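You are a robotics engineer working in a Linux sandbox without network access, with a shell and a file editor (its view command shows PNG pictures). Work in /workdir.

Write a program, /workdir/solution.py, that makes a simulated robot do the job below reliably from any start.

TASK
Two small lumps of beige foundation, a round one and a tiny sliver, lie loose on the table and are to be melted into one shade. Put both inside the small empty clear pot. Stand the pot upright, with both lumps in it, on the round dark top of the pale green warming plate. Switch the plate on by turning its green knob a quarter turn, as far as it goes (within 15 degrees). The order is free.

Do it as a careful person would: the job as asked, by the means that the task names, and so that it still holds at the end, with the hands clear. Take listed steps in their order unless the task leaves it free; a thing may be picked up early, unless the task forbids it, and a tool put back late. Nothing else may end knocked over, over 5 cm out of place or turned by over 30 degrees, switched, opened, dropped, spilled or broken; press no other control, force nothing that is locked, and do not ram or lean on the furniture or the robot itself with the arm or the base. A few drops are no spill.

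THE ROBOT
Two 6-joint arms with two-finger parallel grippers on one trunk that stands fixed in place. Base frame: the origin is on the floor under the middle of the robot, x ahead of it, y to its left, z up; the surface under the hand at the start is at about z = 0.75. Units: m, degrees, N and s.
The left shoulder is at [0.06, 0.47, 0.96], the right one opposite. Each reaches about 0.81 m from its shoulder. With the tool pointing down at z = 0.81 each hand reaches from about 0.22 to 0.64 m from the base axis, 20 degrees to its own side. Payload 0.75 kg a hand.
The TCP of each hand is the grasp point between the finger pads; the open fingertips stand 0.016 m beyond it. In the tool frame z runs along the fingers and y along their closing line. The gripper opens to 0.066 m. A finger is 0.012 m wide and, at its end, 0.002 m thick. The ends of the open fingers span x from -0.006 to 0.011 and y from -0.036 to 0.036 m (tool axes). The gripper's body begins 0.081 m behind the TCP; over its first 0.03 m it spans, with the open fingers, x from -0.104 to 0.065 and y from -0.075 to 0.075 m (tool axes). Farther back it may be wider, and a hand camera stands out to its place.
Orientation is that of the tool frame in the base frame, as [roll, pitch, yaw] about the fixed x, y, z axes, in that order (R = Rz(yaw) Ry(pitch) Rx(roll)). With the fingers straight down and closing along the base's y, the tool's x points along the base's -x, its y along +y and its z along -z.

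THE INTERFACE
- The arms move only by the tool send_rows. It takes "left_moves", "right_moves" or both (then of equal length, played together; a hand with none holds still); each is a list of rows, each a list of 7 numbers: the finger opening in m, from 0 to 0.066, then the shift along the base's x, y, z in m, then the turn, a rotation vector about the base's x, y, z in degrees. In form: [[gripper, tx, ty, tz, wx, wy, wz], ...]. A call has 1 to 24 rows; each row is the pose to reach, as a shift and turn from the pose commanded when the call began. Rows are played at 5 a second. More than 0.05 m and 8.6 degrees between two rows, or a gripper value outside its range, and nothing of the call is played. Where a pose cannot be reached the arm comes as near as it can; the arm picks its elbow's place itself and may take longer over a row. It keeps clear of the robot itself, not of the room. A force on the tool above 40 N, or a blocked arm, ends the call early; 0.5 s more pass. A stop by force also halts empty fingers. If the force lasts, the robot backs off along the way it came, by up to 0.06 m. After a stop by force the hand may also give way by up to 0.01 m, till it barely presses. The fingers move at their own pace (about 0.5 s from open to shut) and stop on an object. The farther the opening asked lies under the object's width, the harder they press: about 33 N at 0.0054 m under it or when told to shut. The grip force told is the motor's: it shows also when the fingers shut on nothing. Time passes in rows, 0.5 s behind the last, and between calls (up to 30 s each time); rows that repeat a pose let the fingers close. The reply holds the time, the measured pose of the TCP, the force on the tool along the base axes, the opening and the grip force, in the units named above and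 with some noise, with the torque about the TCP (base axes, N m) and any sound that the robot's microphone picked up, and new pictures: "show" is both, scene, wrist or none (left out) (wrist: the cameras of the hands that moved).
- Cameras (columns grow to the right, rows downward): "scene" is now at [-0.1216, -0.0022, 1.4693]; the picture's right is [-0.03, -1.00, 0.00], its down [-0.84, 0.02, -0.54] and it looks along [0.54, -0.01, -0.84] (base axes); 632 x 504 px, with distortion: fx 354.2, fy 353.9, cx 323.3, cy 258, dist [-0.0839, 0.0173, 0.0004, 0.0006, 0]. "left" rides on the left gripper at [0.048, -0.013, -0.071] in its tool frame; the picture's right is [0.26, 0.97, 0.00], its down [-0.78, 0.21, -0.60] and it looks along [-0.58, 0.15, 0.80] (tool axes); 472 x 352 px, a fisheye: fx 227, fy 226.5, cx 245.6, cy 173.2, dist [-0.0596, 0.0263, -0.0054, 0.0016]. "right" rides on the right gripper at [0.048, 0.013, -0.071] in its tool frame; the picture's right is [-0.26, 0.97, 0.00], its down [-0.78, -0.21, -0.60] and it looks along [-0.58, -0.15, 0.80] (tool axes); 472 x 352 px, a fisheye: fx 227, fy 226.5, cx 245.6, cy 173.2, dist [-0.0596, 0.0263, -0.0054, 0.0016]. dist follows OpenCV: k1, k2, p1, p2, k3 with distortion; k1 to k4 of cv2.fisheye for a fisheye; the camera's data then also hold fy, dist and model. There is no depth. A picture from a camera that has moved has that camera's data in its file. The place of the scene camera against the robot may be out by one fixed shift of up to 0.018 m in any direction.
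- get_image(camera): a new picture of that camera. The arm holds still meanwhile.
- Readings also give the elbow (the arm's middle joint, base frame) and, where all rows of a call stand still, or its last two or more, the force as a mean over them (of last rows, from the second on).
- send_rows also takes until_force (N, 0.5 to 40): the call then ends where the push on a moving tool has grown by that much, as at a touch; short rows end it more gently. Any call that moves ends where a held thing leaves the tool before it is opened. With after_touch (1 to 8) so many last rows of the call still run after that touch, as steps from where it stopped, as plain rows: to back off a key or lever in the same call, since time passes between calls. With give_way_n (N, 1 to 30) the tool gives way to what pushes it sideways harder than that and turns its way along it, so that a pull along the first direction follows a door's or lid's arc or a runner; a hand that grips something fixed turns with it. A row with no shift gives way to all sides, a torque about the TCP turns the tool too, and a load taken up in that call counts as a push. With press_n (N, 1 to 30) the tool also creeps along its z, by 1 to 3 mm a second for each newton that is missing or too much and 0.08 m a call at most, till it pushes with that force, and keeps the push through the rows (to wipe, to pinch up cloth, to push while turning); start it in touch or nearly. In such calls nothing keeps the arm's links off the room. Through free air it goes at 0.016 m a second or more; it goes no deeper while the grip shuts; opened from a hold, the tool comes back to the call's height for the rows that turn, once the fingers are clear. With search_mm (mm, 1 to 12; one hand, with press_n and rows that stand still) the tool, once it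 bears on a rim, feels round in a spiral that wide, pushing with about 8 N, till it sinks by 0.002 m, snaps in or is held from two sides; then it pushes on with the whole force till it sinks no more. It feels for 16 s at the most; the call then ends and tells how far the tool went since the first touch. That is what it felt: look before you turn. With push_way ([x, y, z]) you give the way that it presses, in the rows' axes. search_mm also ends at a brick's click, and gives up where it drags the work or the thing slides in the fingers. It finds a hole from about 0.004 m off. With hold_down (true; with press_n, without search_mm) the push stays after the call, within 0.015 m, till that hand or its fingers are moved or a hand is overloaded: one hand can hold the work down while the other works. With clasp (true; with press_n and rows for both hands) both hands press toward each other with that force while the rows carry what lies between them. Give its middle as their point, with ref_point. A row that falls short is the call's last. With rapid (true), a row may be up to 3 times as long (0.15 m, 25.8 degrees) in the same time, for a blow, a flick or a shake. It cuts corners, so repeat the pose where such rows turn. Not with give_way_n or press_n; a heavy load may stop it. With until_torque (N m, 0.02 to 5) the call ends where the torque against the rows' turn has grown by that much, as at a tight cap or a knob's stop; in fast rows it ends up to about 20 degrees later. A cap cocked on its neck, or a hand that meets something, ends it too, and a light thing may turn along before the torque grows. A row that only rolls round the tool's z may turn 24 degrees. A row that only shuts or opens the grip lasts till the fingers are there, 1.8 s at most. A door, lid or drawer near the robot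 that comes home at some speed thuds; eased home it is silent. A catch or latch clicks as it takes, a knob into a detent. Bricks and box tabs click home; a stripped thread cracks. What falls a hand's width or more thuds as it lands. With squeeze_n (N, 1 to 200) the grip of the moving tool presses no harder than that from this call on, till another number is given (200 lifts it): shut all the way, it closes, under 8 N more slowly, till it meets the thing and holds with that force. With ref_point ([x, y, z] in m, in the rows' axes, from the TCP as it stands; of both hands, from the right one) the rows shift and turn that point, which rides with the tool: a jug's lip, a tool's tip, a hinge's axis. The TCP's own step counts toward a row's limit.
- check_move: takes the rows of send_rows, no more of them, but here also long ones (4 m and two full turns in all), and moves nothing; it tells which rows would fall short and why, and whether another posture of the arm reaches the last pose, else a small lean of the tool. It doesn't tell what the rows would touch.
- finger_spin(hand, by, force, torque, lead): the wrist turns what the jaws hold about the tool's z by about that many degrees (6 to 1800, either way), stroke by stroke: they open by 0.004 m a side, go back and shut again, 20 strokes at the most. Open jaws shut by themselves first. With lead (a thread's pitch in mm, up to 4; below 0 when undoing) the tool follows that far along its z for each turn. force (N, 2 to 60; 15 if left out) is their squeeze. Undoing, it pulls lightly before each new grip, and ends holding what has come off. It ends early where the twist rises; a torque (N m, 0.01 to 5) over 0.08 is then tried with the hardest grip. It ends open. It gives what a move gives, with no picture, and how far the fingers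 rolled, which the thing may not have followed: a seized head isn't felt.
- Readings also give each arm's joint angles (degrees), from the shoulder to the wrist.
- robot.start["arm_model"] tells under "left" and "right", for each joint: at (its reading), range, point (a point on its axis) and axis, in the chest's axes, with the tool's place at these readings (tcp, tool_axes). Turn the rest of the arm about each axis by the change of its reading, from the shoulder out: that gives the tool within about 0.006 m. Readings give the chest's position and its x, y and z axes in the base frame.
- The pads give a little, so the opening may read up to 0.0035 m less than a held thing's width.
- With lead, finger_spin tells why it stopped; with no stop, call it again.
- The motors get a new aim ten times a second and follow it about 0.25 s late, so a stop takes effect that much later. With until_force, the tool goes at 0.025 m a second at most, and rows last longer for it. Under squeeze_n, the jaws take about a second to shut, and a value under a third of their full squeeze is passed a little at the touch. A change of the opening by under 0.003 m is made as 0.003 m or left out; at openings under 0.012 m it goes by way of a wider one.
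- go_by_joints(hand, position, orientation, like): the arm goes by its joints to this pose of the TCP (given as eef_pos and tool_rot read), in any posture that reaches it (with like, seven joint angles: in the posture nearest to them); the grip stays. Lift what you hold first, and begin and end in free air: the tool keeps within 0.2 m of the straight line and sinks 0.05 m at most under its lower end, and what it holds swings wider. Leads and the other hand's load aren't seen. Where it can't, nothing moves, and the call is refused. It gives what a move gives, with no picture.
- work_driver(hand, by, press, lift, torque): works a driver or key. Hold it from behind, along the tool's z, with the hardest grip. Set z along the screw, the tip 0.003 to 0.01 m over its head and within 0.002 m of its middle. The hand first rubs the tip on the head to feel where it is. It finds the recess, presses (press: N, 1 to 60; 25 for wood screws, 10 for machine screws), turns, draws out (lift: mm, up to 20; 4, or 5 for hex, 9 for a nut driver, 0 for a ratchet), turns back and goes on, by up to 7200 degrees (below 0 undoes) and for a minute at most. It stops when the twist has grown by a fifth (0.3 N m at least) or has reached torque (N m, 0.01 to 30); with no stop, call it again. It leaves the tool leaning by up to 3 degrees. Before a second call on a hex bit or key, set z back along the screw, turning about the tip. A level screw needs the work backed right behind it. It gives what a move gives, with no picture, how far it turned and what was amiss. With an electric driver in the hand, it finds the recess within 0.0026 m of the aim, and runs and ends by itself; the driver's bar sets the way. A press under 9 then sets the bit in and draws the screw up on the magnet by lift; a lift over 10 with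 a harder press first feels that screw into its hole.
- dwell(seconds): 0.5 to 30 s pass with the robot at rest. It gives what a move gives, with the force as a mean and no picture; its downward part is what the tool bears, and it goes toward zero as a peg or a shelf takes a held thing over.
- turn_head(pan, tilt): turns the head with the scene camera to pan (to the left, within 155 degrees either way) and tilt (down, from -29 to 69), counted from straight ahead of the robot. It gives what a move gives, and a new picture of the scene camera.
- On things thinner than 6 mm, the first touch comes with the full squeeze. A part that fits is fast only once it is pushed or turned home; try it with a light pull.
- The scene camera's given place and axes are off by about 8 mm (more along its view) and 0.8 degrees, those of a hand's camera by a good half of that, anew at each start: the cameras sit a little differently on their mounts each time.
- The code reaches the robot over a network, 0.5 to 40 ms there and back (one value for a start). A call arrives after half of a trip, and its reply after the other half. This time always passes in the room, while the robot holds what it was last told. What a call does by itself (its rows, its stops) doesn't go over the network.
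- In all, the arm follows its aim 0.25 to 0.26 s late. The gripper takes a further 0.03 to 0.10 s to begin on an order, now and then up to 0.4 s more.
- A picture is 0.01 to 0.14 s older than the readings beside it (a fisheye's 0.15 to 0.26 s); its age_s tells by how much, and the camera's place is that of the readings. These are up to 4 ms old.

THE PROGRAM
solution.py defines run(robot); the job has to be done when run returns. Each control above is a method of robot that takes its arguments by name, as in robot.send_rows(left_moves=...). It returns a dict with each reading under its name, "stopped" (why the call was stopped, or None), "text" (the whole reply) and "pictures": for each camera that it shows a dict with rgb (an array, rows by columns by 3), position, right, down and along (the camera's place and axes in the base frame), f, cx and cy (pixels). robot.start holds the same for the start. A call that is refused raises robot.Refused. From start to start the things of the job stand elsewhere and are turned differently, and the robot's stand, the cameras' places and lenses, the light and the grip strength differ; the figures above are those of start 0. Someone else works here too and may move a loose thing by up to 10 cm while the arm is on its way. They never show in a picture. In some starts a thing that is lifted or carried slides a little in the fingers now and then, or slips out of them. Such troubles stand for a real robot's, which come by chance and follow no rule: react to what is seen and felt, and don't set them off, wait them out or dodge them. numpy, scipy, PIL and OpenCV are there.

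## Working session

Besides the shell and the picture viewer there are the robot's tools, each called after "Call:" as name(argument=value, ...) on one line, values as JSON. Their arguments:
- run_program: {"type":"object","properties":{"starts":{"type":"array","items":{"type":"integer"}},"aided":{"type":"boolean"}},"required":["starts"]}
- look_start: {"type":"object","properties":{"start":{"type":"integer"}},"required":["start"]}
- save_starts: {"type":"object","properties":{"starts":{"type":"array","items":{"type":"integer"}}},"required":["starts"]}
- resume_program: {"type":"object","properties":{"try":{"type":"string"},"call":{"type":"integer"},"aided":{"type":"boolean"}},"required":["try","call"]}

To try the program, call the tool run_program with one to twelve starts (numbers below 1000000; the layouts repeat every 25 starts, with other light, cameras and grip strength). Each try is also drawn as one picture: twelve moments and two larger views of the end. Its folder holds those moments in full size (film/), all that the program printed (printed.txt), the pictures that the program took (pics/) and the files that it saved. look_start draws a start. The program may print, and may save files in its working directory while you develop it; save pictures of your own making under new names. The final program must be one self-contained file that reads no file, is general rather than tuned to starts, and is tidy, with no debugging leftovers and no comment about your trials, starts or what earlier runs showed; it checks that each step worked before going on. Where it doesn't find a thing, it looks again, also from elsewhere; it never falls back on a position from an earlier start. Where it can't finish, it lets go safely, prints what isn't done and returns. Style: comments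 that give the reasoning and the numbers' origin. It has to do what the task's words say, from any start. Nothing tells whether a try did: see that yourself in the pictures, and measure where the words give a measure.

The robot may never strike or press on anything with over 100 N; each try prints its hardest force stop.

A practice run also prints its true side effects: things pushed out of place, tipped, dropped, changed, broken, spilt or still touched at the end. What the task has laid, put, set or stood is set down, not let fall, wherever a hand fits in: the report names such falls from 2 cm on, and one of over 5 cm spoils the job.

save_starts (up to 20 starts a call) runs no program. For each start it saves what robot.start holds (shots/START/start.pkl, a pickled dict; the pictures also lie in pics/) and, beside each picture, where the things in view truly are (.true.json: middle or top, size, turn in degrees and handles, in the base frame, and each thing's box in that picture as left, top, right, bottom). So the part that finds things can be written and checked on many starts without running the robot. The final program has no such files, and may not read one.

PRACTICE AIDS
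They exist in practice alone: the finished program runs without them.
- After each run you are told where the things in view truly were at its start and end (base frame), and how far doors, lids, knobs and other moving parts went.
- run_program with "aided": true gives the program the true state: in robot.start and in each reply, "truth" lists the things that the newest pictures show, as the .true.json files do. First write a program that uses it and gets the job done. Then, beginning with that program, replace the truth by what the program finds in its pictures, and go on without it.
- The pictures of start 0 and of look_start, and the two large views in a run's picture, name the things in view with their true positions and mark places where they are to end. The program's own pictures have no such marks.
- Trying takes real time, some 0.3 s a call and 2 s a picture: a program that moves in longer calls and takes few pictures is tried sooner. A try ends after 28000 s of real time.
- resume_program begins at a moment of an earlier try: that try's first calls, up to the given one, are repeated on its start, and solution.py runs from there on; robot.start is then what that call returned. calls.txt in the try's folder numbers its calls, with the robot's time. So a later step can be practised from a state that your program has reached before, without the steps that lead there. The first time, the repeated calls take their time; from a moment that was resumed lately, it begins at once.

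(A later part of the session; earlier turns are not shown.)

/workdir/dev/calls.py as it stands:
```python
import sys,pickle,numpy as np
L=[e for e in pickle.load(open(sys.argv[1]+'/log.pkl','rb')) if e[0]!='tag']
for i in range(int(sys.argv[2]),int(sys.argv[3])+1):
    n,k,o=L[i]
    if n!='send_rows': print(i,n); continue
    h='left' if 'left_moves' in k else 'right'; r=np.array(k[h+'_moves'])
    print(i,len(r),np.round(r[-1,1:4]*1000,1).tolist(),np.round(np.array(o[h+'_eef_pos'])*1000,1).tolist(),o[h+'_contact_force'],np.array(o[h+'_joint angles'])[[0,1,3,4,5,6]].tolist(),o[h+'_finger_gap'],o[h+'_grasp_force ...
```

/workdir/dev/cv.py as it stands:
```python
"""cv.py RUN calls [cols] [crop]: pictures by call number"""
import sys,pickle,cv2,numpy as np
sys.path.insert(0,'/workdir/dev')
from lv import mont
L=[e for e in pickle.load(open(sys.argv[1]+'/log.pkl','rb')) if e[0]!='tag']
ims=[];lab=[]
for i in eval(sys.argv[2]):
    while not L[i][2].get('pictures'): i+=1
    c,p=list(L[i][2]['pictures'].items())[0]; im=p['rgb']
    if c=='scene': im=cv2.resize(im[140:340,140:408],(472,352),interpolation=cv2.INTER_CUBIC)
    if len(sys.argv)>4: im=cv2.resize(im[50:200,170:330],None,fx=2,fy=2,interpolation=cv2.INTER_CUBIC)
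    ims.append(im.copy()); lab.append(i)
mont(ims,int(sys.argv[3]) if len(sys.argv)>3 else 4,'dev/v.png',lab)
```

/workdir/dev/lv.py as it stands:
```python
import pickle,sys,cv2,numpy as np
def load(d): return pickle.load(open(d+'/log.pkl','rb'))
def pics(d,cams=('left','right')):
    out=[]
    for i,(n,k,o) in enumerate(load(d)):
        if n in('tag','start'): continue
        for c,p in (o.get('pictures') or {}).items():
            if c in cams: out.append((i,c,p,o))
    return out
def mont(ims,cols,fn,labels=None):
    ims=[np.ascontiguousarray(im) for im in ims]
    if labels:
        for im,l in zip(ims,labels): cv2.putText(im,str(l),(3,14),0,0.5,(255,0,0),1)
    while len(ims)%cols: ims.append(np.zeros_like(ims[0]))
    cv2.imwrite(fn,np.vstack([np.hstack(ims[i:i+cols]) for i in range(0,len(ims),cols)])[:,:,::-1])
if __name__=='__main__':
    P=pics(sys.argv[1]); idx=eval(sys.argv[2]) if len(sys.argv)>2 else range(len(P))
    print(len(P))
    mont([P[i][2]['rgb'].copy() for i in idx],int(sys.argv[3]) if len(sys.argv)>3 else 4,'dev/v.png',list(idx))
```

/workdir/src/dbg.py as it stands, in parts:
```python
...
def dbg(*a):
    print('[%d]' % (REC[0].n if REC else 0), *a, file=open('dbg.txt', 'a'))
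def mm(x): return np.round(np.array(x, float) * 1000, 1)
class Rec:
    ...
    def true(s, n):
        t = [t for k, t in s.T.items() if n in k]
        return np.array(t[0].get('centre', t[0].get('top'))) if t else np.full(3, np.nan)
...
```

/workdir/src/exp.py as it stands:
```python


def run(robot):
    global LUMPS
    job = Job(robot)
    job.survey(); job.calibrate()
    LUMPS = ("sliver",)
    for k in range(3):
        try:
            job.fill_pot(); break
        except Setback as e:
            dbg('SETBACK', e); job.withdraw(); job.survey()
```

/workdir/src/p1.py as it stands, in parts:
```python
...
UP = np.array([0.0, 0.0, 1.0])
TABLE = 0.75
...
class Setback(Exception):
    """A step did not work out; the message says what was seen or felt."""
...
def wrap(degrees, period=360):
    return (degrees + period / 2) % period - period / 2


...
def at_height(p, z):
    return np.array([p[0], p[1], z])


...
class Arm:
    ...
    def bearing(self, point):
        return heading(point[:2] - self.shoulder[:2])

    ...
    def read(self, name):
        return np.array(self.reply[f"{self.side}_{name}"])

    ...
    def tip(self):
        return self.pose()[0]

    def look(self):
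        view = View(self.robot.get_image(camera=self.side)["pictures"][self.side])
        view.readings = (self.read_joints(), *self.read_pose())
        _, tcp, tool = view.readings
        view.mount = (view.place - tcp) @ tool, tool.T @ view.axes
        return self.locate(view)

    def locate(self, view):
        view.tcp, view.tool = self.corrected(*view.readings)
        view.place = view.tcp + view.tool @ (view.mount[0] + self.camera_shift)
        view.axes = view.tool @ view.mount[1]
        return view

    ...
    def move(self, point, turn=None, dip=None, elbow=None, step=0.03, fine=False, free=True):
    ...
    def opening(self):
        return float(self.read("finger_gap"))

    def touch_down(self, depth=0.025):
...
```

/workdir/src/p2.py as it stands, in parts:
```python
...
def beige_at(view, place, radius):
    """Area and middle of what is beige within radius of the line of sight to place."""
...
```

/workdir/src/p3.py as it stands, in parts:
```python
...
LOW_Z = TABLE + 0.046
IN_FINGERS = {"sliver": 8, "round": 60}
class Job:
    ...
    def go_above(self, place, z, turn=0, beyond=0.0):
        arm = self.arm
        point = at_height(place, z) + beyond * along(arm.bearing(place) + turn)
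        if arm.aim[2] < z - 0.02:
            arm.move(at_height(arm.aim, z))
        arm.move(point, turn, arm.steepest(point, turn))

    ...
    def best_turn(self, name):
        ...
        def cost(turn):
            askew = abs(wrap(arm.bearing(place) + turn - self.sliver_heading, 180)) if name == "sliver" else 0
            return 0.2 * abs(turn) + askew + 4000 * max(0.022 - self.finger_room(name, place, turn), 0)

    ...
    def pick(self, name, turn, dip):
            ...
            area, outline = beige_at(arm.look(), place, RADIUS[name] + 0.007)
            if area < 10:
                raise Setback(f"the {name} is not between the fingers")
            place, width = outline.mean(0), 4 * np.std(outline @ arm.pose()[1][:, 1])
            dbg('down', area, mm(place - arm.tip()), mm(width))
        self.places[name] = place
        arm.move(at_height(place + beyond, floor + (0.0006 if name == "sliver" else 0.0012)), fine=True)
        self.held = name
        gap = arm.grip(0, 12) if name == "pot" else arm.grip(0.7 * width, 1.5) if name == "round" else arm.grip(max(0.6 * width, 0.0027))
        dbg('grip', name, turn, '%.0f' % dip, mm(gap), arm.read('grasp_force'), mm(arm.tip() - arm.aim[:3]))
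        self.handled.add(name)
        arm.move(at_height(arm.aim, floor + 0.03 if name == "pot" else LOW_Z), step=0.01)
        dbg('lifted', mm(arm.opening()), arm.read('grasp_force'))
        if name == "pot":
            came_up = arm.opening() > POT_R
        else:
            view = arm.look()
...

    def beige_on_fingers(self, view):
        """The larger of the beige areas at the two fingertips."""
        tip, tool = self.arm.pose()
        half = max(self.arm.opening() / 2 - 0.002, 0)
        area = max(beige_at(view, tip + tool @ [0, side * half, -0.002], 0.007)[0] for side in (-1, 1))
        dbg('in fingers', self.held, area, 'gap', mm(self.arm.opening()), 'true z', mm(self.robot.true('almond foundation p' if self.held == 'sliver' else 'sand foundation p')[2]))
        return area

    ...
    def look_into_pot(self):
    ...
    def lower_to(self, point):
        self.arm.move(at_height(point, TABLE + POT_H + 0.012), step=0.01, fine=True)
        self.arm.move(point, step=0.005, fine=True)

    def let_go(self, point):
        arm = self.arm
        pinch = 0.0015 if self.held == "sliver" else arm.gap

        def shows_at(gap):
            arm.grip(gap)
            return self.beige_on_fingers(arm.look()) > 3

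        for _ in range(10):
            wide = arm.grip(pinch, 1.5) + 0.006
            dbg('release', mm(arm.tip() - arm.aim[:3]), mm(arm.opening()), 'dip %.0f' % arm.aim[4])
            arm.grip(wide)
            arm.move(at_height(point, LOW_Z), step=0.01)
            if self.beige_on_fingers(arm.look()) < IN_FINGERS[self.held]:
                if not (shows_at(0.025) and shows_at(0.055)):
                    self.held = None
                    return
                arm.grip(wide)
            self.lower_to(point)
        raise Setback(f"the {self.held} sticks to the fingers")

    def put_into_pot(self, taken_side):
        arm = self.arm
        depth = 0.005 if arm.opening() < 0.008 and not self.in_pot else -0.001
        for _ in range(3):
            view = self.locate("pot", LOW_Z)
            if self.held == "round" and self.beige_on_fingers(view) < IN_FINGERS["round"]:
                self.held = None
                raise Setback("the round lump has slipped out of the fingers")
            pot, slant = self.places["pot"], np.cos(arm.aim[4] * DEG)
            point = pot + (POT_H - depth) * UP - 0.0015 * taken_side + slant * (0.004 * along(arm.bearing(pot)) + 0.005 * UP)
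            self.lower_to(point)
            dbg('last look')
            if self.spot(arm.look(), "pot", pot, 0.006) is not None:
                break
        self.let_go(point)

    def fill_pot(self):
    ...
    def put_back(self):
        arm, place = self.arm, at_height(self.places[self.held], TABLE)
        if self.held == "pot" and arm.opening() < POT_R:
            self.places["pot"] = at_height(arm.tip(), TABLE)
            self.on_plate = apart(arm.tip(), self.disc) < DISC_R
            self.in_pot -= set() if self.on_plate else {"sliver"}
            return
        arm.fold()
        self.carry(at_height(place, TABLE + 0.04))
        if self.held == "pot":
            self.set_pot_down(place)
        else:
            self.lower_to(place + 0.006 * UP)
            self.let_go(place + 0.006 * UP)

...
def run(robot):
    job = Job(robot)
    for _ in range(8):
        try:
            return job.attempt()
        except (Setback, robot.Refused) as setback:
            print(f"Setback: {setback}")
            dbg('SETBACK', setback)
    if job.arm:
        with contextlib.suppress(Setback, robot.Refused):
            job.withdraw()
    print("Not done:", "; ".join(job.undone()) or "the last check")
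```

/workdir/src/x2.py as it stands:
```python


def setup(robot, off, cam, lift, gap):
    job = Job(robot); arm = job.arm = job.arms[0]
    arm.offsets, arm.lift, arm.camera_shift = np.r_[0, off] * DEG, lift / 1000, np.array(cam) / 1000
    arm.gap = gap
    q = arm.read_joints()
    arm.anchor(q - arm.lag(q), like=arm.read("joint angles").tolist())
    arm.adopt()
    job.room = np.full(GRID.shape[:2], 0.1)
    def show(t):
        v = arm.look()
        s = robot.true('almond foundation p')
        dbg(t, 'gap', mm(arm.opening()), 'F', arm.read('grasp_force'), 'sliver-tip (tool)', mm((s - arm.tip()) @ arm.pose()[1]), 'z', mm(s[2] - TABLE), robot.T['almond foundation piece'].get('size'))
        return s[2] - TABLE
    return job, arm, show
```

View /workdir/dev/v.png

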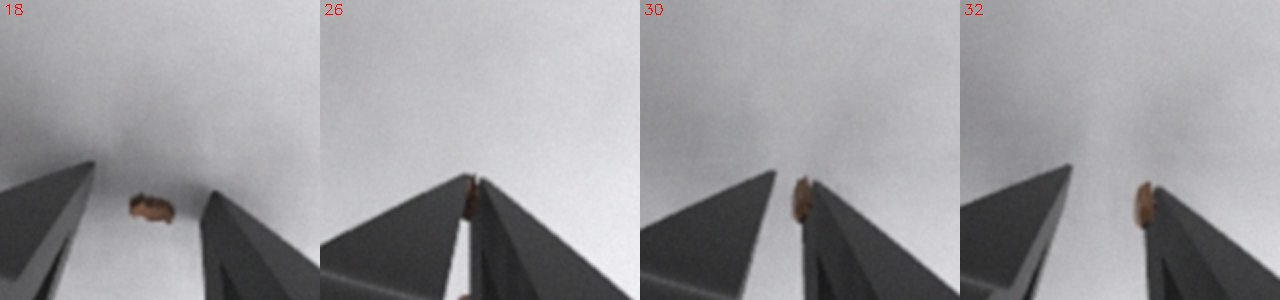

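Call:
resume_program(try="029_start20", call=35, aided=true)

```text
start 20: the program ran to its end; ended at 284 s after 186 calls; force stops 0; side effects: none; picture: runs/034_start20/film.png
truly, at the start (base frame, m): almond foundation piece middle [0.269, 0.15, 0.753]; sample pot middle [0.409, 0.064, 0.758], turned 153.0 degrees; sand foundation piece middle [0.289, 0.07, 0.756]; warming plate top [0.622, 0.286, 0.774], turned -100.0 degrees; warming plate knob middle [0.553, 0.266, 0.779], turned to 0.0 degrees (shut 0.0, open 90.0); green cosmetic spatula middle [0.489, -0.017, 0.756], turned 6.0 degrees; foundation brush middle [0.435, 0.253, 0.757], turned 88.0 degrees; small lip brush middle [0.465, 0.241, 0.754], turned 93.0 degrees; metal tamper middle [0.525, 0.17, 0.775], turned -90.0 degrees; warming plate middle [0.609, 0.289, 0.762], turned -100.0 degrees; white work board middle [0.57, -0.195, 0.751], turned -88.0 degrees; sand foundation middle [0.613, -0.177, 0.797], slid to -0.0 (shut 0.0, open 0.015); palette lid middle [0.64, -0.05, 0.762], turned to -0.0 degrees (shut 0.0, open 175.0); black makeup palette middle [0.64, -0.05, 0.756], turned -89.0 degrees; sand foundation stick middle [0.613, -0.177, 0.784], turned 90.0 degrees; sand cream pan middle [0.662, -0.023, 0.756], turned -90.0 degrees
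truly, at the end (base frame, m): almond foundation piece middle [0.308, 0.174, 0.752]; sample pot middle [0.409, 0.064, 0.758], turned 153.0 degrees; sand foundation piece middle [0.289, 0.07, 0.756]; warming plate top [0.622, 0.286, 0.774], turned -100.0 degrees; warming plate knob middle [0.553, 0.266, 0.779], turned to 0.0 degrees (shut 0.0, open 90.0); foundation brush middle [0.435, 0.253, 0.757], turned 88.0 degrees; small lip brush middle [0.465, 0.241, 0.754], turned 93.0 degrees; metal tamper middle [0.525, 0.17, 0.775], turned -90.0 degrees; green cosmetic spatula middle [0.489, -0.017, 0.756], turned 6.0 degrees; warming plate middle [0.609, 0.289, 0.762], turned -100.0 degrees; palette lid middle [0.64, -0.05, 0.762], turned to -0.0 degrees (shut 0.0, open 175.0); black makeup palette middle [0.64, -0.05, 0.756], turned -89.0 degrees; sand cream pan middle [0.662, -0.023, 0.756], turned -90.0 degrees; cocoa cream pan middle [0.691, -0.021, 0.756], turned -90.0 degrees; amber cream pan middle [0.692, -0.05, 0.756], turned -90.0 degrees; black hand towel middle [0.582, -0.618, 0.757], its own corners [[0.452, -0.454, 0.755], [0.453, -0.761, 0.755], [0.461, -0.757, 0.76], [0.463, -0.452, 0.76]], 53% lying open
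truly, parts that move: warming plate knob turns from 0 (shut) to 90 (open) degrees: 0 at the start, 0 to 0 on the way, 0 at the end; sand foundation slides from 0 (shut) to 15 (open) mm: -0 at the start, -0 to -0 on the way, -0 at the end; palette lid turns from 0 (shut) to 175 (open) degrees: -0 at the start, -0 to -0 on the way, -0 at the end
```

```bash
cd /workdir && grep -v touch runs/034*/dbg.txt | cut -c1-150
```

```text
[4] sliver [270.  148.5 753. ] [3.3 9.6] 1.00 174
[8] sliver [269.6 148.4 753. ] [4.2 9.7] 1.00 174
[18] down 41.0 [ 1.1 -1.5  3. ] 10.6
[21] grip sliver -39.562669531092524 90 8.0 0.0 [ 0.5 -0.6  0.2]
[22] lifted 8.0 0.2
[23] in fingers sliver 33.25 gap 8.0 true z 798.0
[25] held gap 8.0 F 0.0 sliver-tip (tool) [ 1.5 -0.7 -2.8] z 17.0 None
[27] open gap 14.1 F 0.0 sliver-tip (tool) [ 5.1 13.1 10.1] z 4.0 None
[31] sliver [283.  149.3 753. ] [4.6 9. ] 1.00 72
[33] sliver [283.8 149.2 753. ] [4.5 9.4] 1.00 68
[37] sliver [282.4 149.3 753. ] [4.7 8.3] 1.00 74
[47] down 42.0 [ 1.8 -0.8  3. ] 8.7
[49] grip sliver 33.410032309450344 90 6.1 0.1 [-0.2 -0.6 -0.5]
[50] lifted 6.1 0.2
[51] in fingers sliver 28.75 gap 6.1 true z 800.0
[53] held gap 6.1 F 0.1 sliver-tip (tool) [ 0.8  3.2 -3.9] z 18.0 None
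[55] open gap 12.2 F 0.1 sliver-tip (tool) [-4.  -0.1 11.1] z 3.0 None
[59] sliver [285.6 146.9 753. ] [4.2 8.8] 1.00 62
[63] sliver [284.7 146.1 753. ] [4.5 8.4] 1.00 61
[73] down 43.75 [ 1.1 -1.9  3. ] 9.3
[75] grip sliver 26.636806597062673 90 6.3 0.0 [ 0.  -0.5  0.3]
[76] lifted 6.3 0.4
[77] in fingers sliver 36.75 gap 6.3 true z 798.0
[79] held gap 6.3 F 0.3 sliver-tip (tool) [ 0.5  3.  -1.7] z 17.0 None
[81] open gap 12.3 F 0.0 sliver-tip (tool) [ 2.5  6.7 12.7] z 3.0 None
[85] sliver [286.3 152.9 753. ] [6.3 8.7] 1.00 116
[89] sliver [285.4 151.6 753. ] [6.6 8.1] 1.00 126
[100] down 56.0 [ 0.2 -1.6  3.1] 9.2
[103] grip sliver 80.61338369452506 90 6.7 0.1 [0.4 1.  0.6]
[104] lifted 6.7 0.4
[105] in fingers sliver 43.5 gap 6.7 true z 798.0
[107] held gap 6.7 F 0.5 sliver-tip (tool) [-2.7  2.6 -1.8] z 16.0 None
[109] open gap 12.7 F 0.0 sliver-tip (tool) [-3.5 15.5 11.9] z 2.0 None
[113] sliver [282.2 164.9 753. ] [6.5 8.9] 1.00 68
[115] sliver [281.6 165.3 753. ] [6.5 8.8] 1.00 67
[119] sliver [280.2 164.3 753. ] [6.4 8.5] 1.00 72
[130] down 53.75 [ 1.4 -1.1  3. ] 9.5
[133] grip sliver 30.74779955671852 90 7.2 0.2 [-0.  -0.6  0.1]
[134] lifted 7.2 0.0
[135] in fingers sliver 0.0 gap 7.2 true z 752.0
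[135] SETBACK the sliver did not come up
[137] sliver [282.1 170.3 753. ] [6.1 8.8] 1.00 -161
[141] sliver [281.4 170.8 753. ] [6.1 8.4] 1.00 -169
[153] down 52.75 [ 1.  -2.6  3. ] 9.7
[155] grip sliver -17.247356800767463 90 6.7 0.0 [-0.4 -0.1 -0.2]
[156] lifted 6.7 0.0
[157] in fingers sliver 29.75 gap 6.7 true z 801.0
[159] held gap 6.7 F 0.0 sliver-tip (tool) [ 1.5  1.5 -5.5] z 20.0 None
[161] open gap 12.7 F 0.0 sliver-tip (tool) [-6.1 26.7 12.5] z 2.0 None
[165] sliver [307.5 169.2 753. ] [6.3 7.8] 1.00 53
[167] sliver [307.9 170.8 753. ] [6.7 8.1] 1.00 -144
[171] sliver [306.9 170.5 753. ] [6.6 8. ] 1.00 -147
[182] down 51.75 [ 2.  -2.1  3. ] 9.0
[184] grip sliver -3.884818886530738 90 7.2 0.0 [ 0.1 -0.9 -0.6]
[185] lifted 6.1 0.1
[186] in fingers sliver 0.0 gap 6.1 true z 752.0
[186] SETBACK the sliver did not come up
```

```bash
cd /workdir && cat > src/x3.py <<'EOF'
def run(robot):
    job, arm, show = setup(robot, [-0.39, 0.1, -1.62, -0.62, -0.25], [6.72, -0.46, -3.42], -1.6, 0.028)
    job.places = {'sliver': at_height(arm.aim, TABLE + 0.003), 'round': np.array([0.289, 0.07, 0.756])}
    grip = arm.grip
    arm.grip = lambda g, s=200: grip(0.003) if job.held and g < 0.008 and arm.gap > 0.02 else grip(g, s)
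    for i in range(8):
        job.locate('sliver', LOW_Z)
        turn = wrap(job.sliver_heading - arm.bearing(job.places['sliver']), 180)
        try:
            job.pick('sliver', turn, 90)
        except Setback as e:
            dbg('SETBACK', e); continue
        arm.move(at_height(arm.aim, TABLE + 0.014), step=0.01)
        for k in range(8):
            g = arm.opening()
            grip(0.0135)
            if show('open from %.1f' % mm(g)) < 0.008: break
            grip(0.003)
        else: break
        job.held = None
        arm.move(at_height(arm.aim, LOW_Z)); grip(0.03)
EOF
cat src/p1.py src/p2.py src/p3.py src/x2.py src/x3.py src/dbg.py > solution.py
```

```text
(no output)
```

Call:
resume_program(try="029_start20", call=35, aided=true)

```text
start 20: the program ran to its end; ended at 111 s after 48 calls; force stops 0; side effects: piece is still touched; picture: runs/035_start20/film.png
truly, at the start (base frame, m): almond foundation piece middle [0.269, 0.15, 0.753]; sample pot middle [0.409, 0.064, 0.758], turned 153.0 degrees; sand foundation piece middle [0.289, 0.07, 0.756]; warming plate top [0.622, 0.286, 0.774], turned -100.0 degrees; warming plate knob middle [0.553, 0.266, 0.779], turned to 0.0 degrees (shut 0.0, open 90.0); green cosmetic spatula middle [0.489, -0.017, 0.756], turned 6.0 degrees; foundation brush middle [0.435, 0.253, 0.757], turned 88.0 degrees; small lip brush middle [0.465, 0.241, 0.754], turned 93.0 degrees; metal tamper middle [0.525, 0.17, 0.775], turned -90.0 degrees; warming plate middle [0.609, 0.289, 0.762], turned -100.0 degrees; white work board middle [0.57, -0.195, 0.751], turned -88.0 degrees; sand foundation middle [0.613, -0.177, 0.797], slid to -0.0 (shut 0.0, open 0.015); palette lid middle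 [0.64, -0.05, 0.762], turned to -0.0 degrees (shut 0.0, open 175.0); black makeup palette middle [0.64, -0.05, 0.756], turned -89.0 degrees; sand foundation stick middle [0.613, -0.177, 0.784], turned 90.0 degrees; sand cream pan middle [0.662, -0.023, 0.756], turned -90.0 degrees
truly, at the end (base frame, m): almond foundation piece middle [0.276, 0.149, 0.759]; sample pot middle [0.409, 0.064, 0.758], turned 153.0 degrees; sand foundation piece middle [0.289, 0.07, 0.756]; warming plate top [0.622, 0.286, 0.774], turned -100.0 degrees; warming plate knob middle [0.553, 0.266, 0.779], turned to 0.0 degrees (shut 0.0, open 90.0); foundation brush middle [0.435, 0.253, 0.757], turned 88.0 degrees; small lip brush middle [0.465, 0.241, 0.754], turned 93.0 degrees; metal tamper middle [0.525, 0.17, 0.775], turned -90.0 degrees; green cosmetic spatula middle [0.489, -0.017, 0.756], turned 6.0 degrees; warming plate middle [0.609, 0.289, 0.762], turned -100.0 degrees; palette lid middle [0.64, -0.05, 0.762], turned to -0.0 degrees (shut 0.0, open 175.0); black makeup palette middle [0.64, -0.05, 0.756], turned -89.0 degrees; sand cream pan middle [0.662, -0.023, 0.756], turned -90.0 degrees; black hand towel middle [0.582, -0.618, 0.757], its own corners [[0.452, -0.454, 0.755], [0.453, -0.761, 0.755], [0.461, -0.757, 0.76], [0.463, -0.452, 0.76]], 53% lying open; cocoa foundation stick middle [0.63, -0.406, 0.784], turned 90.0 degrees
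truly, parts that move: warming plate knob turns from 0 (shut) to 90 (open) degrees: 0 at the start, 0 to 0 on the way, 0 at the end; sand foundation slides from 0 (shut) to 15 (open) mm: -0 at the start, -0 to -0 on the way, -0 at the end; palette lid turns from 0 (shut) to 175 (open) degrees: -0 at the start, -0 to -0 on the way, -0 at the end
```

```bash
cd /workdir && grep 'open\|down\|SETB\|grip' runs/035*/dbg.txt | cut -c1-120
```

```text
[18] down 33.5 [ 1.5 -2.3  3. ] 4.3
[21] grip sliver 50.437330468907476 90 2.5 0.9 [-0.2 -0.1  0.3]
[26] open from 2.3 gap 13.3 F 0.1 sliver-tip (tool) [-6.7  8.3  3.9] z 10.0 None
[29] open from 2.7 gap 13.7 F 0.0 sliver-tip (tool) [-5.9  8.4  3.8] z 10.0 None
[32] open from 3.4 gap 13.5 F 0.1 sliver-tip (tool) [-5.8  8.2  4.7] z 9.0 None
[35] open from 2.7 gap 13.7 F 0.0 sliver-tip (tool) [-6.2  8.9  4.5] z 9.0 None
[38] open from 3.4 gap 13.5 F 0.1 sliver-tip (tool) [-6.1  8.8  4.3] z 9.0 None
[41] open from 2.9 gap 13.9 F 0.2 sliver-tip (tool) [-5.8  8.6  4. ] z 9.0 None
[44] open from 3.6 gap 13.7 F 0.1 sliver-tip (tool) [-6.3  8.7  3.9] z 9.0 None
[47] open from 3.2 gap 13.3 F 0.1 sliver-tip (tool) [-6.6  8.9  4.2] z 9.0 None
```

```bash
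cd /workdir && cat > src/x3.py <<'EOF'
def run(robot):
    job, arm, show = setup(robot, [-0.39, 0.1, -1.62, -0.62, -0.25], [6.72, -0.46, -3.42], -1.6, 0.0135)
    job.places = {'pot': np.array([0.409, 0.064, 0.75]), 'round': np.array([0.289, 0.07, 0.756])}
    job.held = 'sliver'
    arm.grip(0.003)
    job.locate('pot', LOW_Z); show('above')
    point = job.places['pot'] + 0.014 * UP
    job.lower_to(point); show('mouth')
    z = arm.touch_down(); show('touched at %.1f' % mm(z - TABLE))
    dbg(mm(robot.true('sample pot')))
    arm.move(point, step=0.004); show('up')
    dbg(mm(robot.true('sample pot')))
    for g in (0.008, 0.0135, 0.017):
        arm.move(point + 0.006 * UP, step=0.004, fine=True)
        arm.grip(g)
        z = arm.touch_down(); show('touched at %.1f' % mm(z - TABLE))
        dbg(mm(robot.true('sample pot')), mm(arm.tip() - point))
    arm.move(at_height(point, LOW_Z), step=0.01); show('out')
    dbg(mm(robot.true('sample pot')))
EOF
cat src/p1.py src/p2.py src/p3.py src/x2.py src/x3.py src/dbg.py > solution.py
```

```text
(no output)
```

Call:
resume_program(try="035_start20", call=82, aided=true)

```text
start 20: the program crashed; ended at 145 s after 37 calls; force stops 1, the hardest at 40 N; side effects: piece is still touched; picture: runs/036_start20/film.png
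truly, at the start (base frame, m): almond foundation piece middle [0.269, 0.15, 0.753]; sample pot middle [0.409, 0.064, 0.758], turned 153.0 degrees; sand foundation piece middle [0.289, 0.07, 0.756]; warming plate top [0.622, 0.286, 0.774], turned -100.0 degrees; warming plate knob middle [0.553, 0.266, 0.779], turned to 0.0 degrees (shut 0.0, open 90.0); green cosmetic spatula middle [0.489, -0.017, 0.756], turned 6.0 degrees; foundation brush middle [0.435, 0.253, 0.757], turned 88.0 degrees; small lip brush middle [0.465, 0.241, 0.754], turned 93.0 degrees; metal tamper middle [0.525, 0.17, 0.775], turned -90.0 degrees; warming plate middle [0.609, 0.289, 0.762], turned -100.0 degrees; white work board middle [0.57, -0.195, 0.751], turned -88.0 degrees; sand foundation middle [0.613, -0.177, 0.797], slid to -0.0 (shut 0.0, open 0.015); palette lid middle [0.64, -0.05, 0.762], turned to -0.0 degrees (shut 0.0, open 175.0); black makeup palette middle [0.64, -0.05, 0.756], turned -89.0 degrees; sand foundation stick middle [0.613, -0.177, 0.784], turned 90.0 degrees; sand cream pan middle [0.662, -0.023, 0.756], turned -90.0 degrees
truly, at the end (base frame, m): almond foundation piece middle [0.412, 0.063, 0.757]; sample pot middle [0.407, 0.067, 0.758], turned 103.0 degrees; sand foundation piece middle [0.289, 0.07, 0.756]; green cosmetic spatula middle [0.489, -0.017, 0.756], turned 6.0 degrees; metal tamper middle [0.525, 0.17, 0.775], turned -90.0 degrees; small lip brush middle [0.465, 0.241, 0.754], turned 93.0 degrees; foundation brush middle [0.435, 0.253, 0.757], turned 88.0 degrees; palette lid middle [0.64, -0.05, 0.762], turned to -0.0 degrees (shut 0.0, open 175.0); black makeup palette middle [0.64, -0.05, 0.756], turned -89.0 degrees; sand cream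 pan middle [0.662, -0.023, 0.756], turned -90.0 degrees; cocoa cream pan middle [0.691, -0.021, 0.756], turned -90.0 degrees; warming plate middle [0.609, 0.289, 0.762], turned -100.0 degrees; amber cream pan middle [0.692, -0.05, 0.756], turned -90.0 degrees; white work board middle [0.57, -0.195, 0.751], turned -88.0 degrees; honey cream pan middle [0.691, -0.078, 0.756], turned -90.0 degrees; sand foundation stick middle [0.613, -0.177, 0.784], turned 90.0 degrees
truly, parts that move: warming plate knob turns from 0 (shut) to 90 (open) degrees: 0 at the start, 0 to 0 on the way, 0 at the end; sand foundation slides from 0 (shut) to 15 (open) mm: -0 at the start, -0 to -0 on the way, -0 at the end; palette lid turns from 0 (shut) to 175 (open) degrees: -0 at the start, -0 to -0 on the way, -0 at the end
Traceback (most recent call last):
  File "solution.py", line 1199, in run
    try: _run(rb)
         ~~~~^^^^
  File "solution.py", line 1164, in run
    z = arm.touch_down(); show('touched at %.1f' % mm(z - TABLE))
  File "solution.py", line 293, in touch_down
    self.send([q - self.lag(q, lower)])
    ~~~~~~~~~^^^^^^^^^^^^^^^^^^^^^^^^^^
  File "solution.py", line 246, in send
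    raise Setback(f"a move ended early: {stop}")
<run_path>.Setback: a move ended early: stopped in row 1 (left hand): the force on the tool passed its limit at 40 N (the readings are from after the stop); the commanded pose is now the measured one
```

```bash
cd /workdir && tail -3 runs/035_start20/calls.txt | cut -c1-150; cat runs/036*/dbg.txt | cut -c1-170
```

```text
81 109.4 s send_rows
82 109.4 s get_image
83 110.8 s send_rows
[5] pot ['0.93'] 0.29 [407.6  61.3 750.2]
[6] above gap 2.7 F 0.0 sliver-tip (tool) [-3.8  3.8  5.2] z 39.0 None
[11] mouth gap 2.7 F 0.0 sliver-tip (tool) [-3.7  3.9  4.6] z 9.0 None
[21] touch [763.6 762.  761.6 757.8 757.7 756.4 755.5 754.5 754.5 754.2 754.2]
[23] touched at 4.2 gap 2.5 F 0.0 sliver-tip (tool) [-5.4  0.8  1.4] z 3.0 None
[23] [408.  67. 758.]
[25] up gap 2.7 F 0.1 sliver-tip (tool) [-0.5  5.   7. ] z 7.0 None
[25] [408.  65. 758.]
[36] !! stopped in row 1 (left hand): the force on the tool passed its limit at 40 N (the readings are from after the stop); the commanded pose is now the measured one 7.
```

```bash
cd /workdir && python3 dev/calls.py runs/036_start20 11 37 | cut -c1-170; python3 dev/cv.py runs/036_start20 "[6,11,23,25]" 4 1; ls runs/036_start20/film
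```

```text
11 get_image
12 1 [-2.1, 2.7, -10.5] [411.9, 64.0, 776.5] [-8.2, 9.2, 3.5] [49.6, 49.9, 66.1, -1.7, 64.1, -0.4] 0.0027 0.1 
13 1 [-0.3, 0.4, -1.5] [412.0, 63.9, 776.1] [1.3, -0.8, 4.1] [49.6, 50.0, 66.1, -1.7, 64.0, -0.4] 0.0027 0.0 
14 1 [-0.3, 0.4, -1.5] [410.6, 65.5, 772.3] [-7.3, 9.3, 2.9] [49.6, 50.5, 65.9, -1.7, 64.5, -0.4] 0.0027 0.1 
15 1 [-0.3, 0.4, -1.5] [410.8, 65.3, 772.2] [-3.1, 5.0, 5.1] [49.6, 50.5, 65.9, -1.7, 64.5, -0.4] 0.0027 0.0 
16 1 [-0.3, 0.4, -1.5] [410.9, 65.7, 770.9] [-1.0, 1.9, 4.6] [49.6, 50.6, 65.9, -1.7, 64.3, -0.4] 0.0027 0.0 
17 1 [-0.3, 0.4, -1.5] [410.8, 65.5, 770.0] [2.8, -3.5, 5.3] [49.6, 50.7, 65.9, -1.7, 64.1, -0.4] 0.0027 0.1 
18 1 [-0.3, 0.4, -1.5] [410.7, 65.7, 769.0] [4.5, -5.9, 5.4] [49.6, 50.7, 66.1, -1.7, 63.9, -0.4] 0.0027 0.1 
19 1 [-0.3, 0.4, -1.5] [410.5, 66.0, 769.0] [-11.2, 15.2, 6.1] [49.6, 50.7, 66.1, -1.7, 64.1, -0.4] 0.0027 0.1 
20 1 [-0.3, 0.4, -1.5] [410.4, 66.1, 768.7] [-6.8, 8.7, 8.1] [49.6, 50.8, 66.0, -1.7, 64.1, -0.4] 0.0023 0.0 
21 1 [-0.3, 0.4, -1.5] [410.5, 66.0, 768.7] [-8.3, 9.0, 9.7] [49.6, 50.8, 66.0, -1.7, 64.1, -0.4] 0.0023 0.1 
22 1 [3.8, -4.3, 14.2] [410.5, 66.0, 768.9] [-6.5, 7.5, 1.9] [49.6, 50.8, 65.9, -1.7, 64.2, -0.4] 0.0025 0.0 
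23 get_image
24 8 [1.4, -2.0, 9.9] [412.1, 63.9, 778.5] [8.0, -10.3, 0.7] [49.6, 49.4, 66.7, -1.7, 63.5, -0.4] 0.0027 0.1 
25 get_image
26 7 [-0.0, 0.1, 6.0] [412.3, 63.6, 784.1] [8.2, -10.4, -0.3] [49.6, 49.2, 66.0, -1.7, 64.8, -0.4] 0.0027 0.0 
27 3 [0.0, 0.0, 0.0] [412.3, 63.7, 784.0] [0.8, -0.8, -1.4] [49.6, 49.2, 66.0, -1.8, 64.8, -0.4] 0.0074 0.1 
28 1 [-2.0, 2.5, -10.4] [412.2, 63.8, 783.8] [3.2, -3.1, 4.3] [49.6, 49.2, 66.0, -1.7, 64.7, -0.4] 0.0074 0.1 
29 1 [-0.3, 0.4, -1.5] [412.4, 63.6, 783.2] [1.4, -2.8, 5.1] [49.7, 49.2, 66.1, -1.7, 64.5, -0.4] 0.0074 0.0 
30 1 [-0.3, 0.4, -1.5] [410.7, 65.6, 777.6] [-12.8, 16.0, 2.5] [49.7, 49.9, 65.9, -1.7, 64.9, -0.4] 0.0074 0.1 
31 1 [-0.3, 0.4, -1.5] [410.8, 65.7, 777.1] [-7.7, 7.8, 5.0] [49.7, 49.9, 65.9, -1.7, 65.0, -0.4] 0.0074 0.1 
32 1 [-0.3, 0.4, -1.5] [410.6, 66.0, 775.5] [-6.7, 7.7, 3.3] [49.7, 50.1, 65.9, -1.7, 64.9, -0.4] 0.0074 0.0 
33 1 [-0.3, 0.4, -1.5] [410.9, 65.7, 775.2] [3.0, -4.9, 3.8] [49.6, 50.1, 65.9, -1.8, 64.8, -0.4] 0.0074 0.2 
34 1 [-0.3, 0.4, -1.5] [410.7, 66.0, 774.2] [0.6, -0.3, 4.7] [49.6, 50.2, 65.9, -1.8, 64.7, -0.4] 0.0074 0.0 
35 1 [-0.3, 0.4, -1.5] [410.5, 65.7, 773.3] [-10.1, 12.1, 4.9] [49.7, 50.5, 65.6, -1.7, 65.0, -0.5] 0.0072 0.4 
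36 1 [-0.3, 0.4, -1.5] [411.2, 65.7, 773.2] [5.2, -5.2, 0.8] [49.6, 50.6, 65.4, -1.8, 65.2, -0.2] 0.0074 0.0 stopped in row 1 (left hand): the force on the tool passed it
37 go_by_joints
00_56s.png
01_64s.png
02_75s.png
03_82s.png
04_87s.png
05_92s.png
06_103s.png
07_109s.png
08_117s.png
09_124s.png
10_139s.png
11_145s.png
```

View /workdir/dev/v.png

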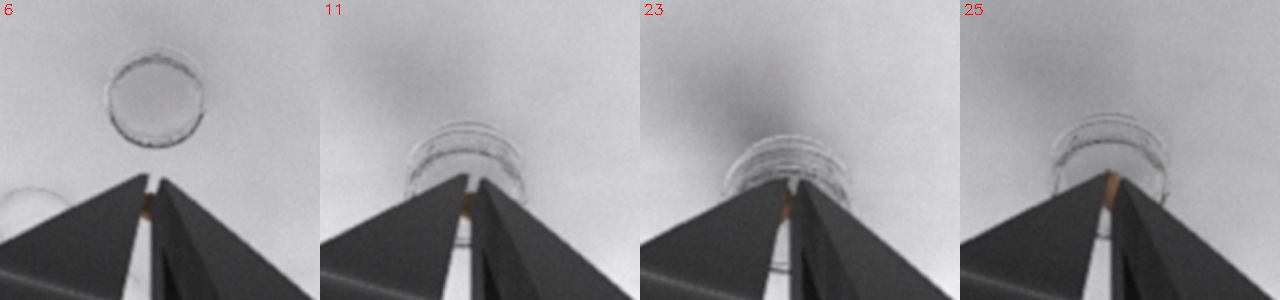

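```bash
cd /workdir && python3 - <<'EOF'
p='src/p3.py'; s=open(p).read()
def rep(a,b):
    global s
    assert s.count(a)==1,(a,s.count(a))
    s=s.replace(a,b)
rep('arm.bearing(place) + turn - self.sliver_heading, 180)','arm.bearing(place) + turn + 90 - self.sliver_heading, 180)')
rep('arm.grip(max(0.6 * width, 0.0027))','arm.grip(np.clip(width - 0.0035, 0.003, 0.007))')
rep('''    def beige_on_fingers(self, view):''','''    def beige_on_fingers(self, view, radius=0.007):''')
rep('''        half = max(self.arm.opening() / 2 - 0.002, 0)
        area = max(beige_at(view, tip + tool @ [0, side * half, -0.002], 0.007)[0] for side in (-1, 1))
''','''        half = max(self.arm.opening() / 2 + radius - 0.009, 0)
        area = max(beige_at(view, tip + tool @ [0, side * half, radius - 0.009], radius)[0] for side in (-1, 1))
''')
a=s.index('    def let_go(self'); b=s.index('    def put_into_pot(')
s=s[:a]+'''    def sticks(self, point):
        arm = self.arm
        arm.move(at_height(point, LOW_Z), step=0.01)
        if self.beige_on_fingers(arm.look()) > IN_FINGERS[self.held]:
            return True
        arm.grip(0.055)
        if self.beige_on_fingers(arm.look(), 0.011) < 2:
            return False
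        aim = arm.aim
        self.go_above(point, LOW_Z, aim[3] - np.copysign(70, aim[3]))
        area = self.beige_on_fingers(arm.look(), 0.011)
        arm.move(aim[:3], *aim[3:])
        return area >= 2

    def let_go(self, point, dab):
        arm = self.arm
        pinch, wide = 0.003 if self.held == "sliver" else arm.gap, max(arm.opening() + 0.0055, 0.0125)
        for tries in range(10):
            dbg('release', mm(arm.tip() - arm.aim[:3]), mm(arm.opening()), 'dip %.0f' % arm.aim[4])
            arm.grip(wide)
            if not self.sticks(point):
                self.held = None
                return
            arm.grip(wide)
            self.lower_to(point)
            arm.grip(pinch - 0.0002 * tries)
            arm.move(point - dab * UP, step=0.004, free=False)
            arm.move(point, step=0.004, fine=True)
        raise Setback(f"the {self.held} sticks to the fingers")

'''+s[b:]
rep('''        depth = 0.005 if arm.opening() < 0.008 and not self.in_pot else -0.001
''','''        depth, dab = (0.003, 0.007) if self.held == "sliver" and not self.in_pot else (-0.001, 0.001)
''')
rep('        self.let_go(point)\n','        self.let_go(point, dab)\n')
rep('self.let_go(place + 0.006 * UP)','self.let_go(place + 0.006 * UP, 0.004)')
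rep('for _ in range(8):\n        try:','for _ in range(12):\n        try:')
open(p,'w').write(s)
EOF
cat > src/x3.py <<'EOF'
def run(robot):
    job, arm, show = setup(robot, [-0.39, 0.1, -1.62, -0.62, -0.25], [6.72, -0.46, -3.42], -1.6, 0.0135)
    job.places = {'pot': np.array([0.409, 0.064, 0.75]), 'round': np.array([0.289, 0.07, 0.756])}
    job.held = 'sliver'; job.handled.add('sliver')
    arm.grip(0.007)
    job.put_into_pot(np.zeros(3))
    job.look_into_pot()
EOF
cat src/p1.py src/p2.py src/p3.py src/x2.py src/x3.py src/dbg.py > solution.py
```

```text
(no output)
```

Call:
resume_program(try="035_start20", call=82, aided=true)

```text
start 20: the program ran to its end; ended at 130 s after 16 calls; force stops 0; side effects: none; picture: runs/037_start20/film.png
truly, at the start (base frame, m): almond foundation piece middle [0.269, 0.15, 0.753]; sample pot middle [0.409, 0.064, 0.758], turned 153.0 degrees; sand foundation piece middle [0.289, 0.07, 0.756]; warming plate top [0.622, 0.286, 0.774], turned -100.0 degrees; warming plate knob middle [0.553, 0.266, 0.779], turned to 0.0 degrees (shut 0.0, open 90.0); green cosmetic spatula middle [0.489, -0.017, 0.756], turned 6.0 degrees; foundation brush middle [0.435, 0.253, 0.757], turned 88.0 degrees; small lip brush middle [0.465, 0.241, 0.754], turned 93.0 degrees; metal tamper middle [0.525, 0.17, 0.775], turned -90.0 degrees; warming plate middle [0.609, 0.289, 0.762], turned -100.0 degrees; white work board middle [0.57, -0.195, 0.751], turned -88.0 degrees; sand foundation middle [0.613, -0.177, 0.797], slid to -0.0 (shut 0.0, open 0.015); palette lid middle [0.64, -0.05, 0.762], turned to -0.0 degrees (shut 0.0, open 175.0); black makeup palette middle [0.64, -0.05, 0.756], turned -89.0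 degrees; sand foundation stick middle [0.613, -0.177, 0.784], turned 90.0 degrees; sand cream pan middle [0.662, -0.023, 0.756], turned -90.0 degrees
truly, at the end (base frame, m): almond foundation piece middle [0.418, 0.065, 0.763]; sample pot middle [0.409, 0.065, 0.758], turned 153.0 degrees; sand foundation piece middle [0.289, 0.07, 0.756]; warming plate top [0.622, 0.286, 0.774], turned -100.0 degrees; warming plate knob middle [0.553, 0.266, 0.779], turned to 0.0 degrees (shut 0.0, open 90.0); green cosmetic spatula middle [0.489, -0.017, 0.756], turned 6.0 degrees; metal tamper middle [0.525, 0.17, 0.775], turned -90.0 degrees; small lip brush middle [0.465, 0.241, 0.754], turned 93.0 degrees; foundation brush middle [0.435, 0.253, 0.757], turned 88.0 degrees; palette lid middle [0.64, -0.05, 0.762], turned to -0.0 degrees (shut 0.0, open 175.0); black makeup palette middle [0.64, -0.05, 0.756], turned -89.0 degrees; sand cream pan middle [0.662, -0.023, 0.756], turned -90.0 degrees; cocoa cream pan middle [0.691, -0.021, 0.756], turned -90.0 degrees; amber cream pan middle [0.692, -0.05, 0.756], turned -90.0 degrees; white work board middle [0.57, -0.195, 0.751], turned -88.0 degrees; sand foundation stick middle [0.613, -0.177, 0.784], turned 90.0 degrees
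truly, parts that move: warming plate knob turns from 0 (shut) to 90 (open) degrees: 0 at the start, 0 to 0 on the way, 0 at the end; sand foundation slides from 0 (shut) to 15 (open) mm: -0 at the start, -0 to -0 on the way, -0 at the end; palette lid turns from 0 (shut) to 175 (open) degrees: -0 at the start, -0 to -0 on the way, -0 at the end
```

```bash
cd /workdir && cat runs/037*/dbg.txt | cut -c1-130; cat src/p1.py src/p2.py src/p3.py src/exp.py src/dbg.py > solution.py
```

```text
[5] pot ['0.89'] 0.29 [408.   61.3 751.2]
[7] last look
[8] pot ['0.45'] 0.15 [407.6  60.3 749.8]
[8] release [-0.4  0.6 -0.7] 6.7 dip 89
[11] in fingers sliver 0.0 gap 12.7 true z 763.0
[13] in fingers sliver 0.0 gap 54.7 true z 763.0
[16] pot ['0.67'] 0.23 [408.9  62.3 750.3]
[16] in pot 40.5 [ 9.9 -1.2  7. ] true [9. 0. 5.] [-120.    5.   -2.]
```

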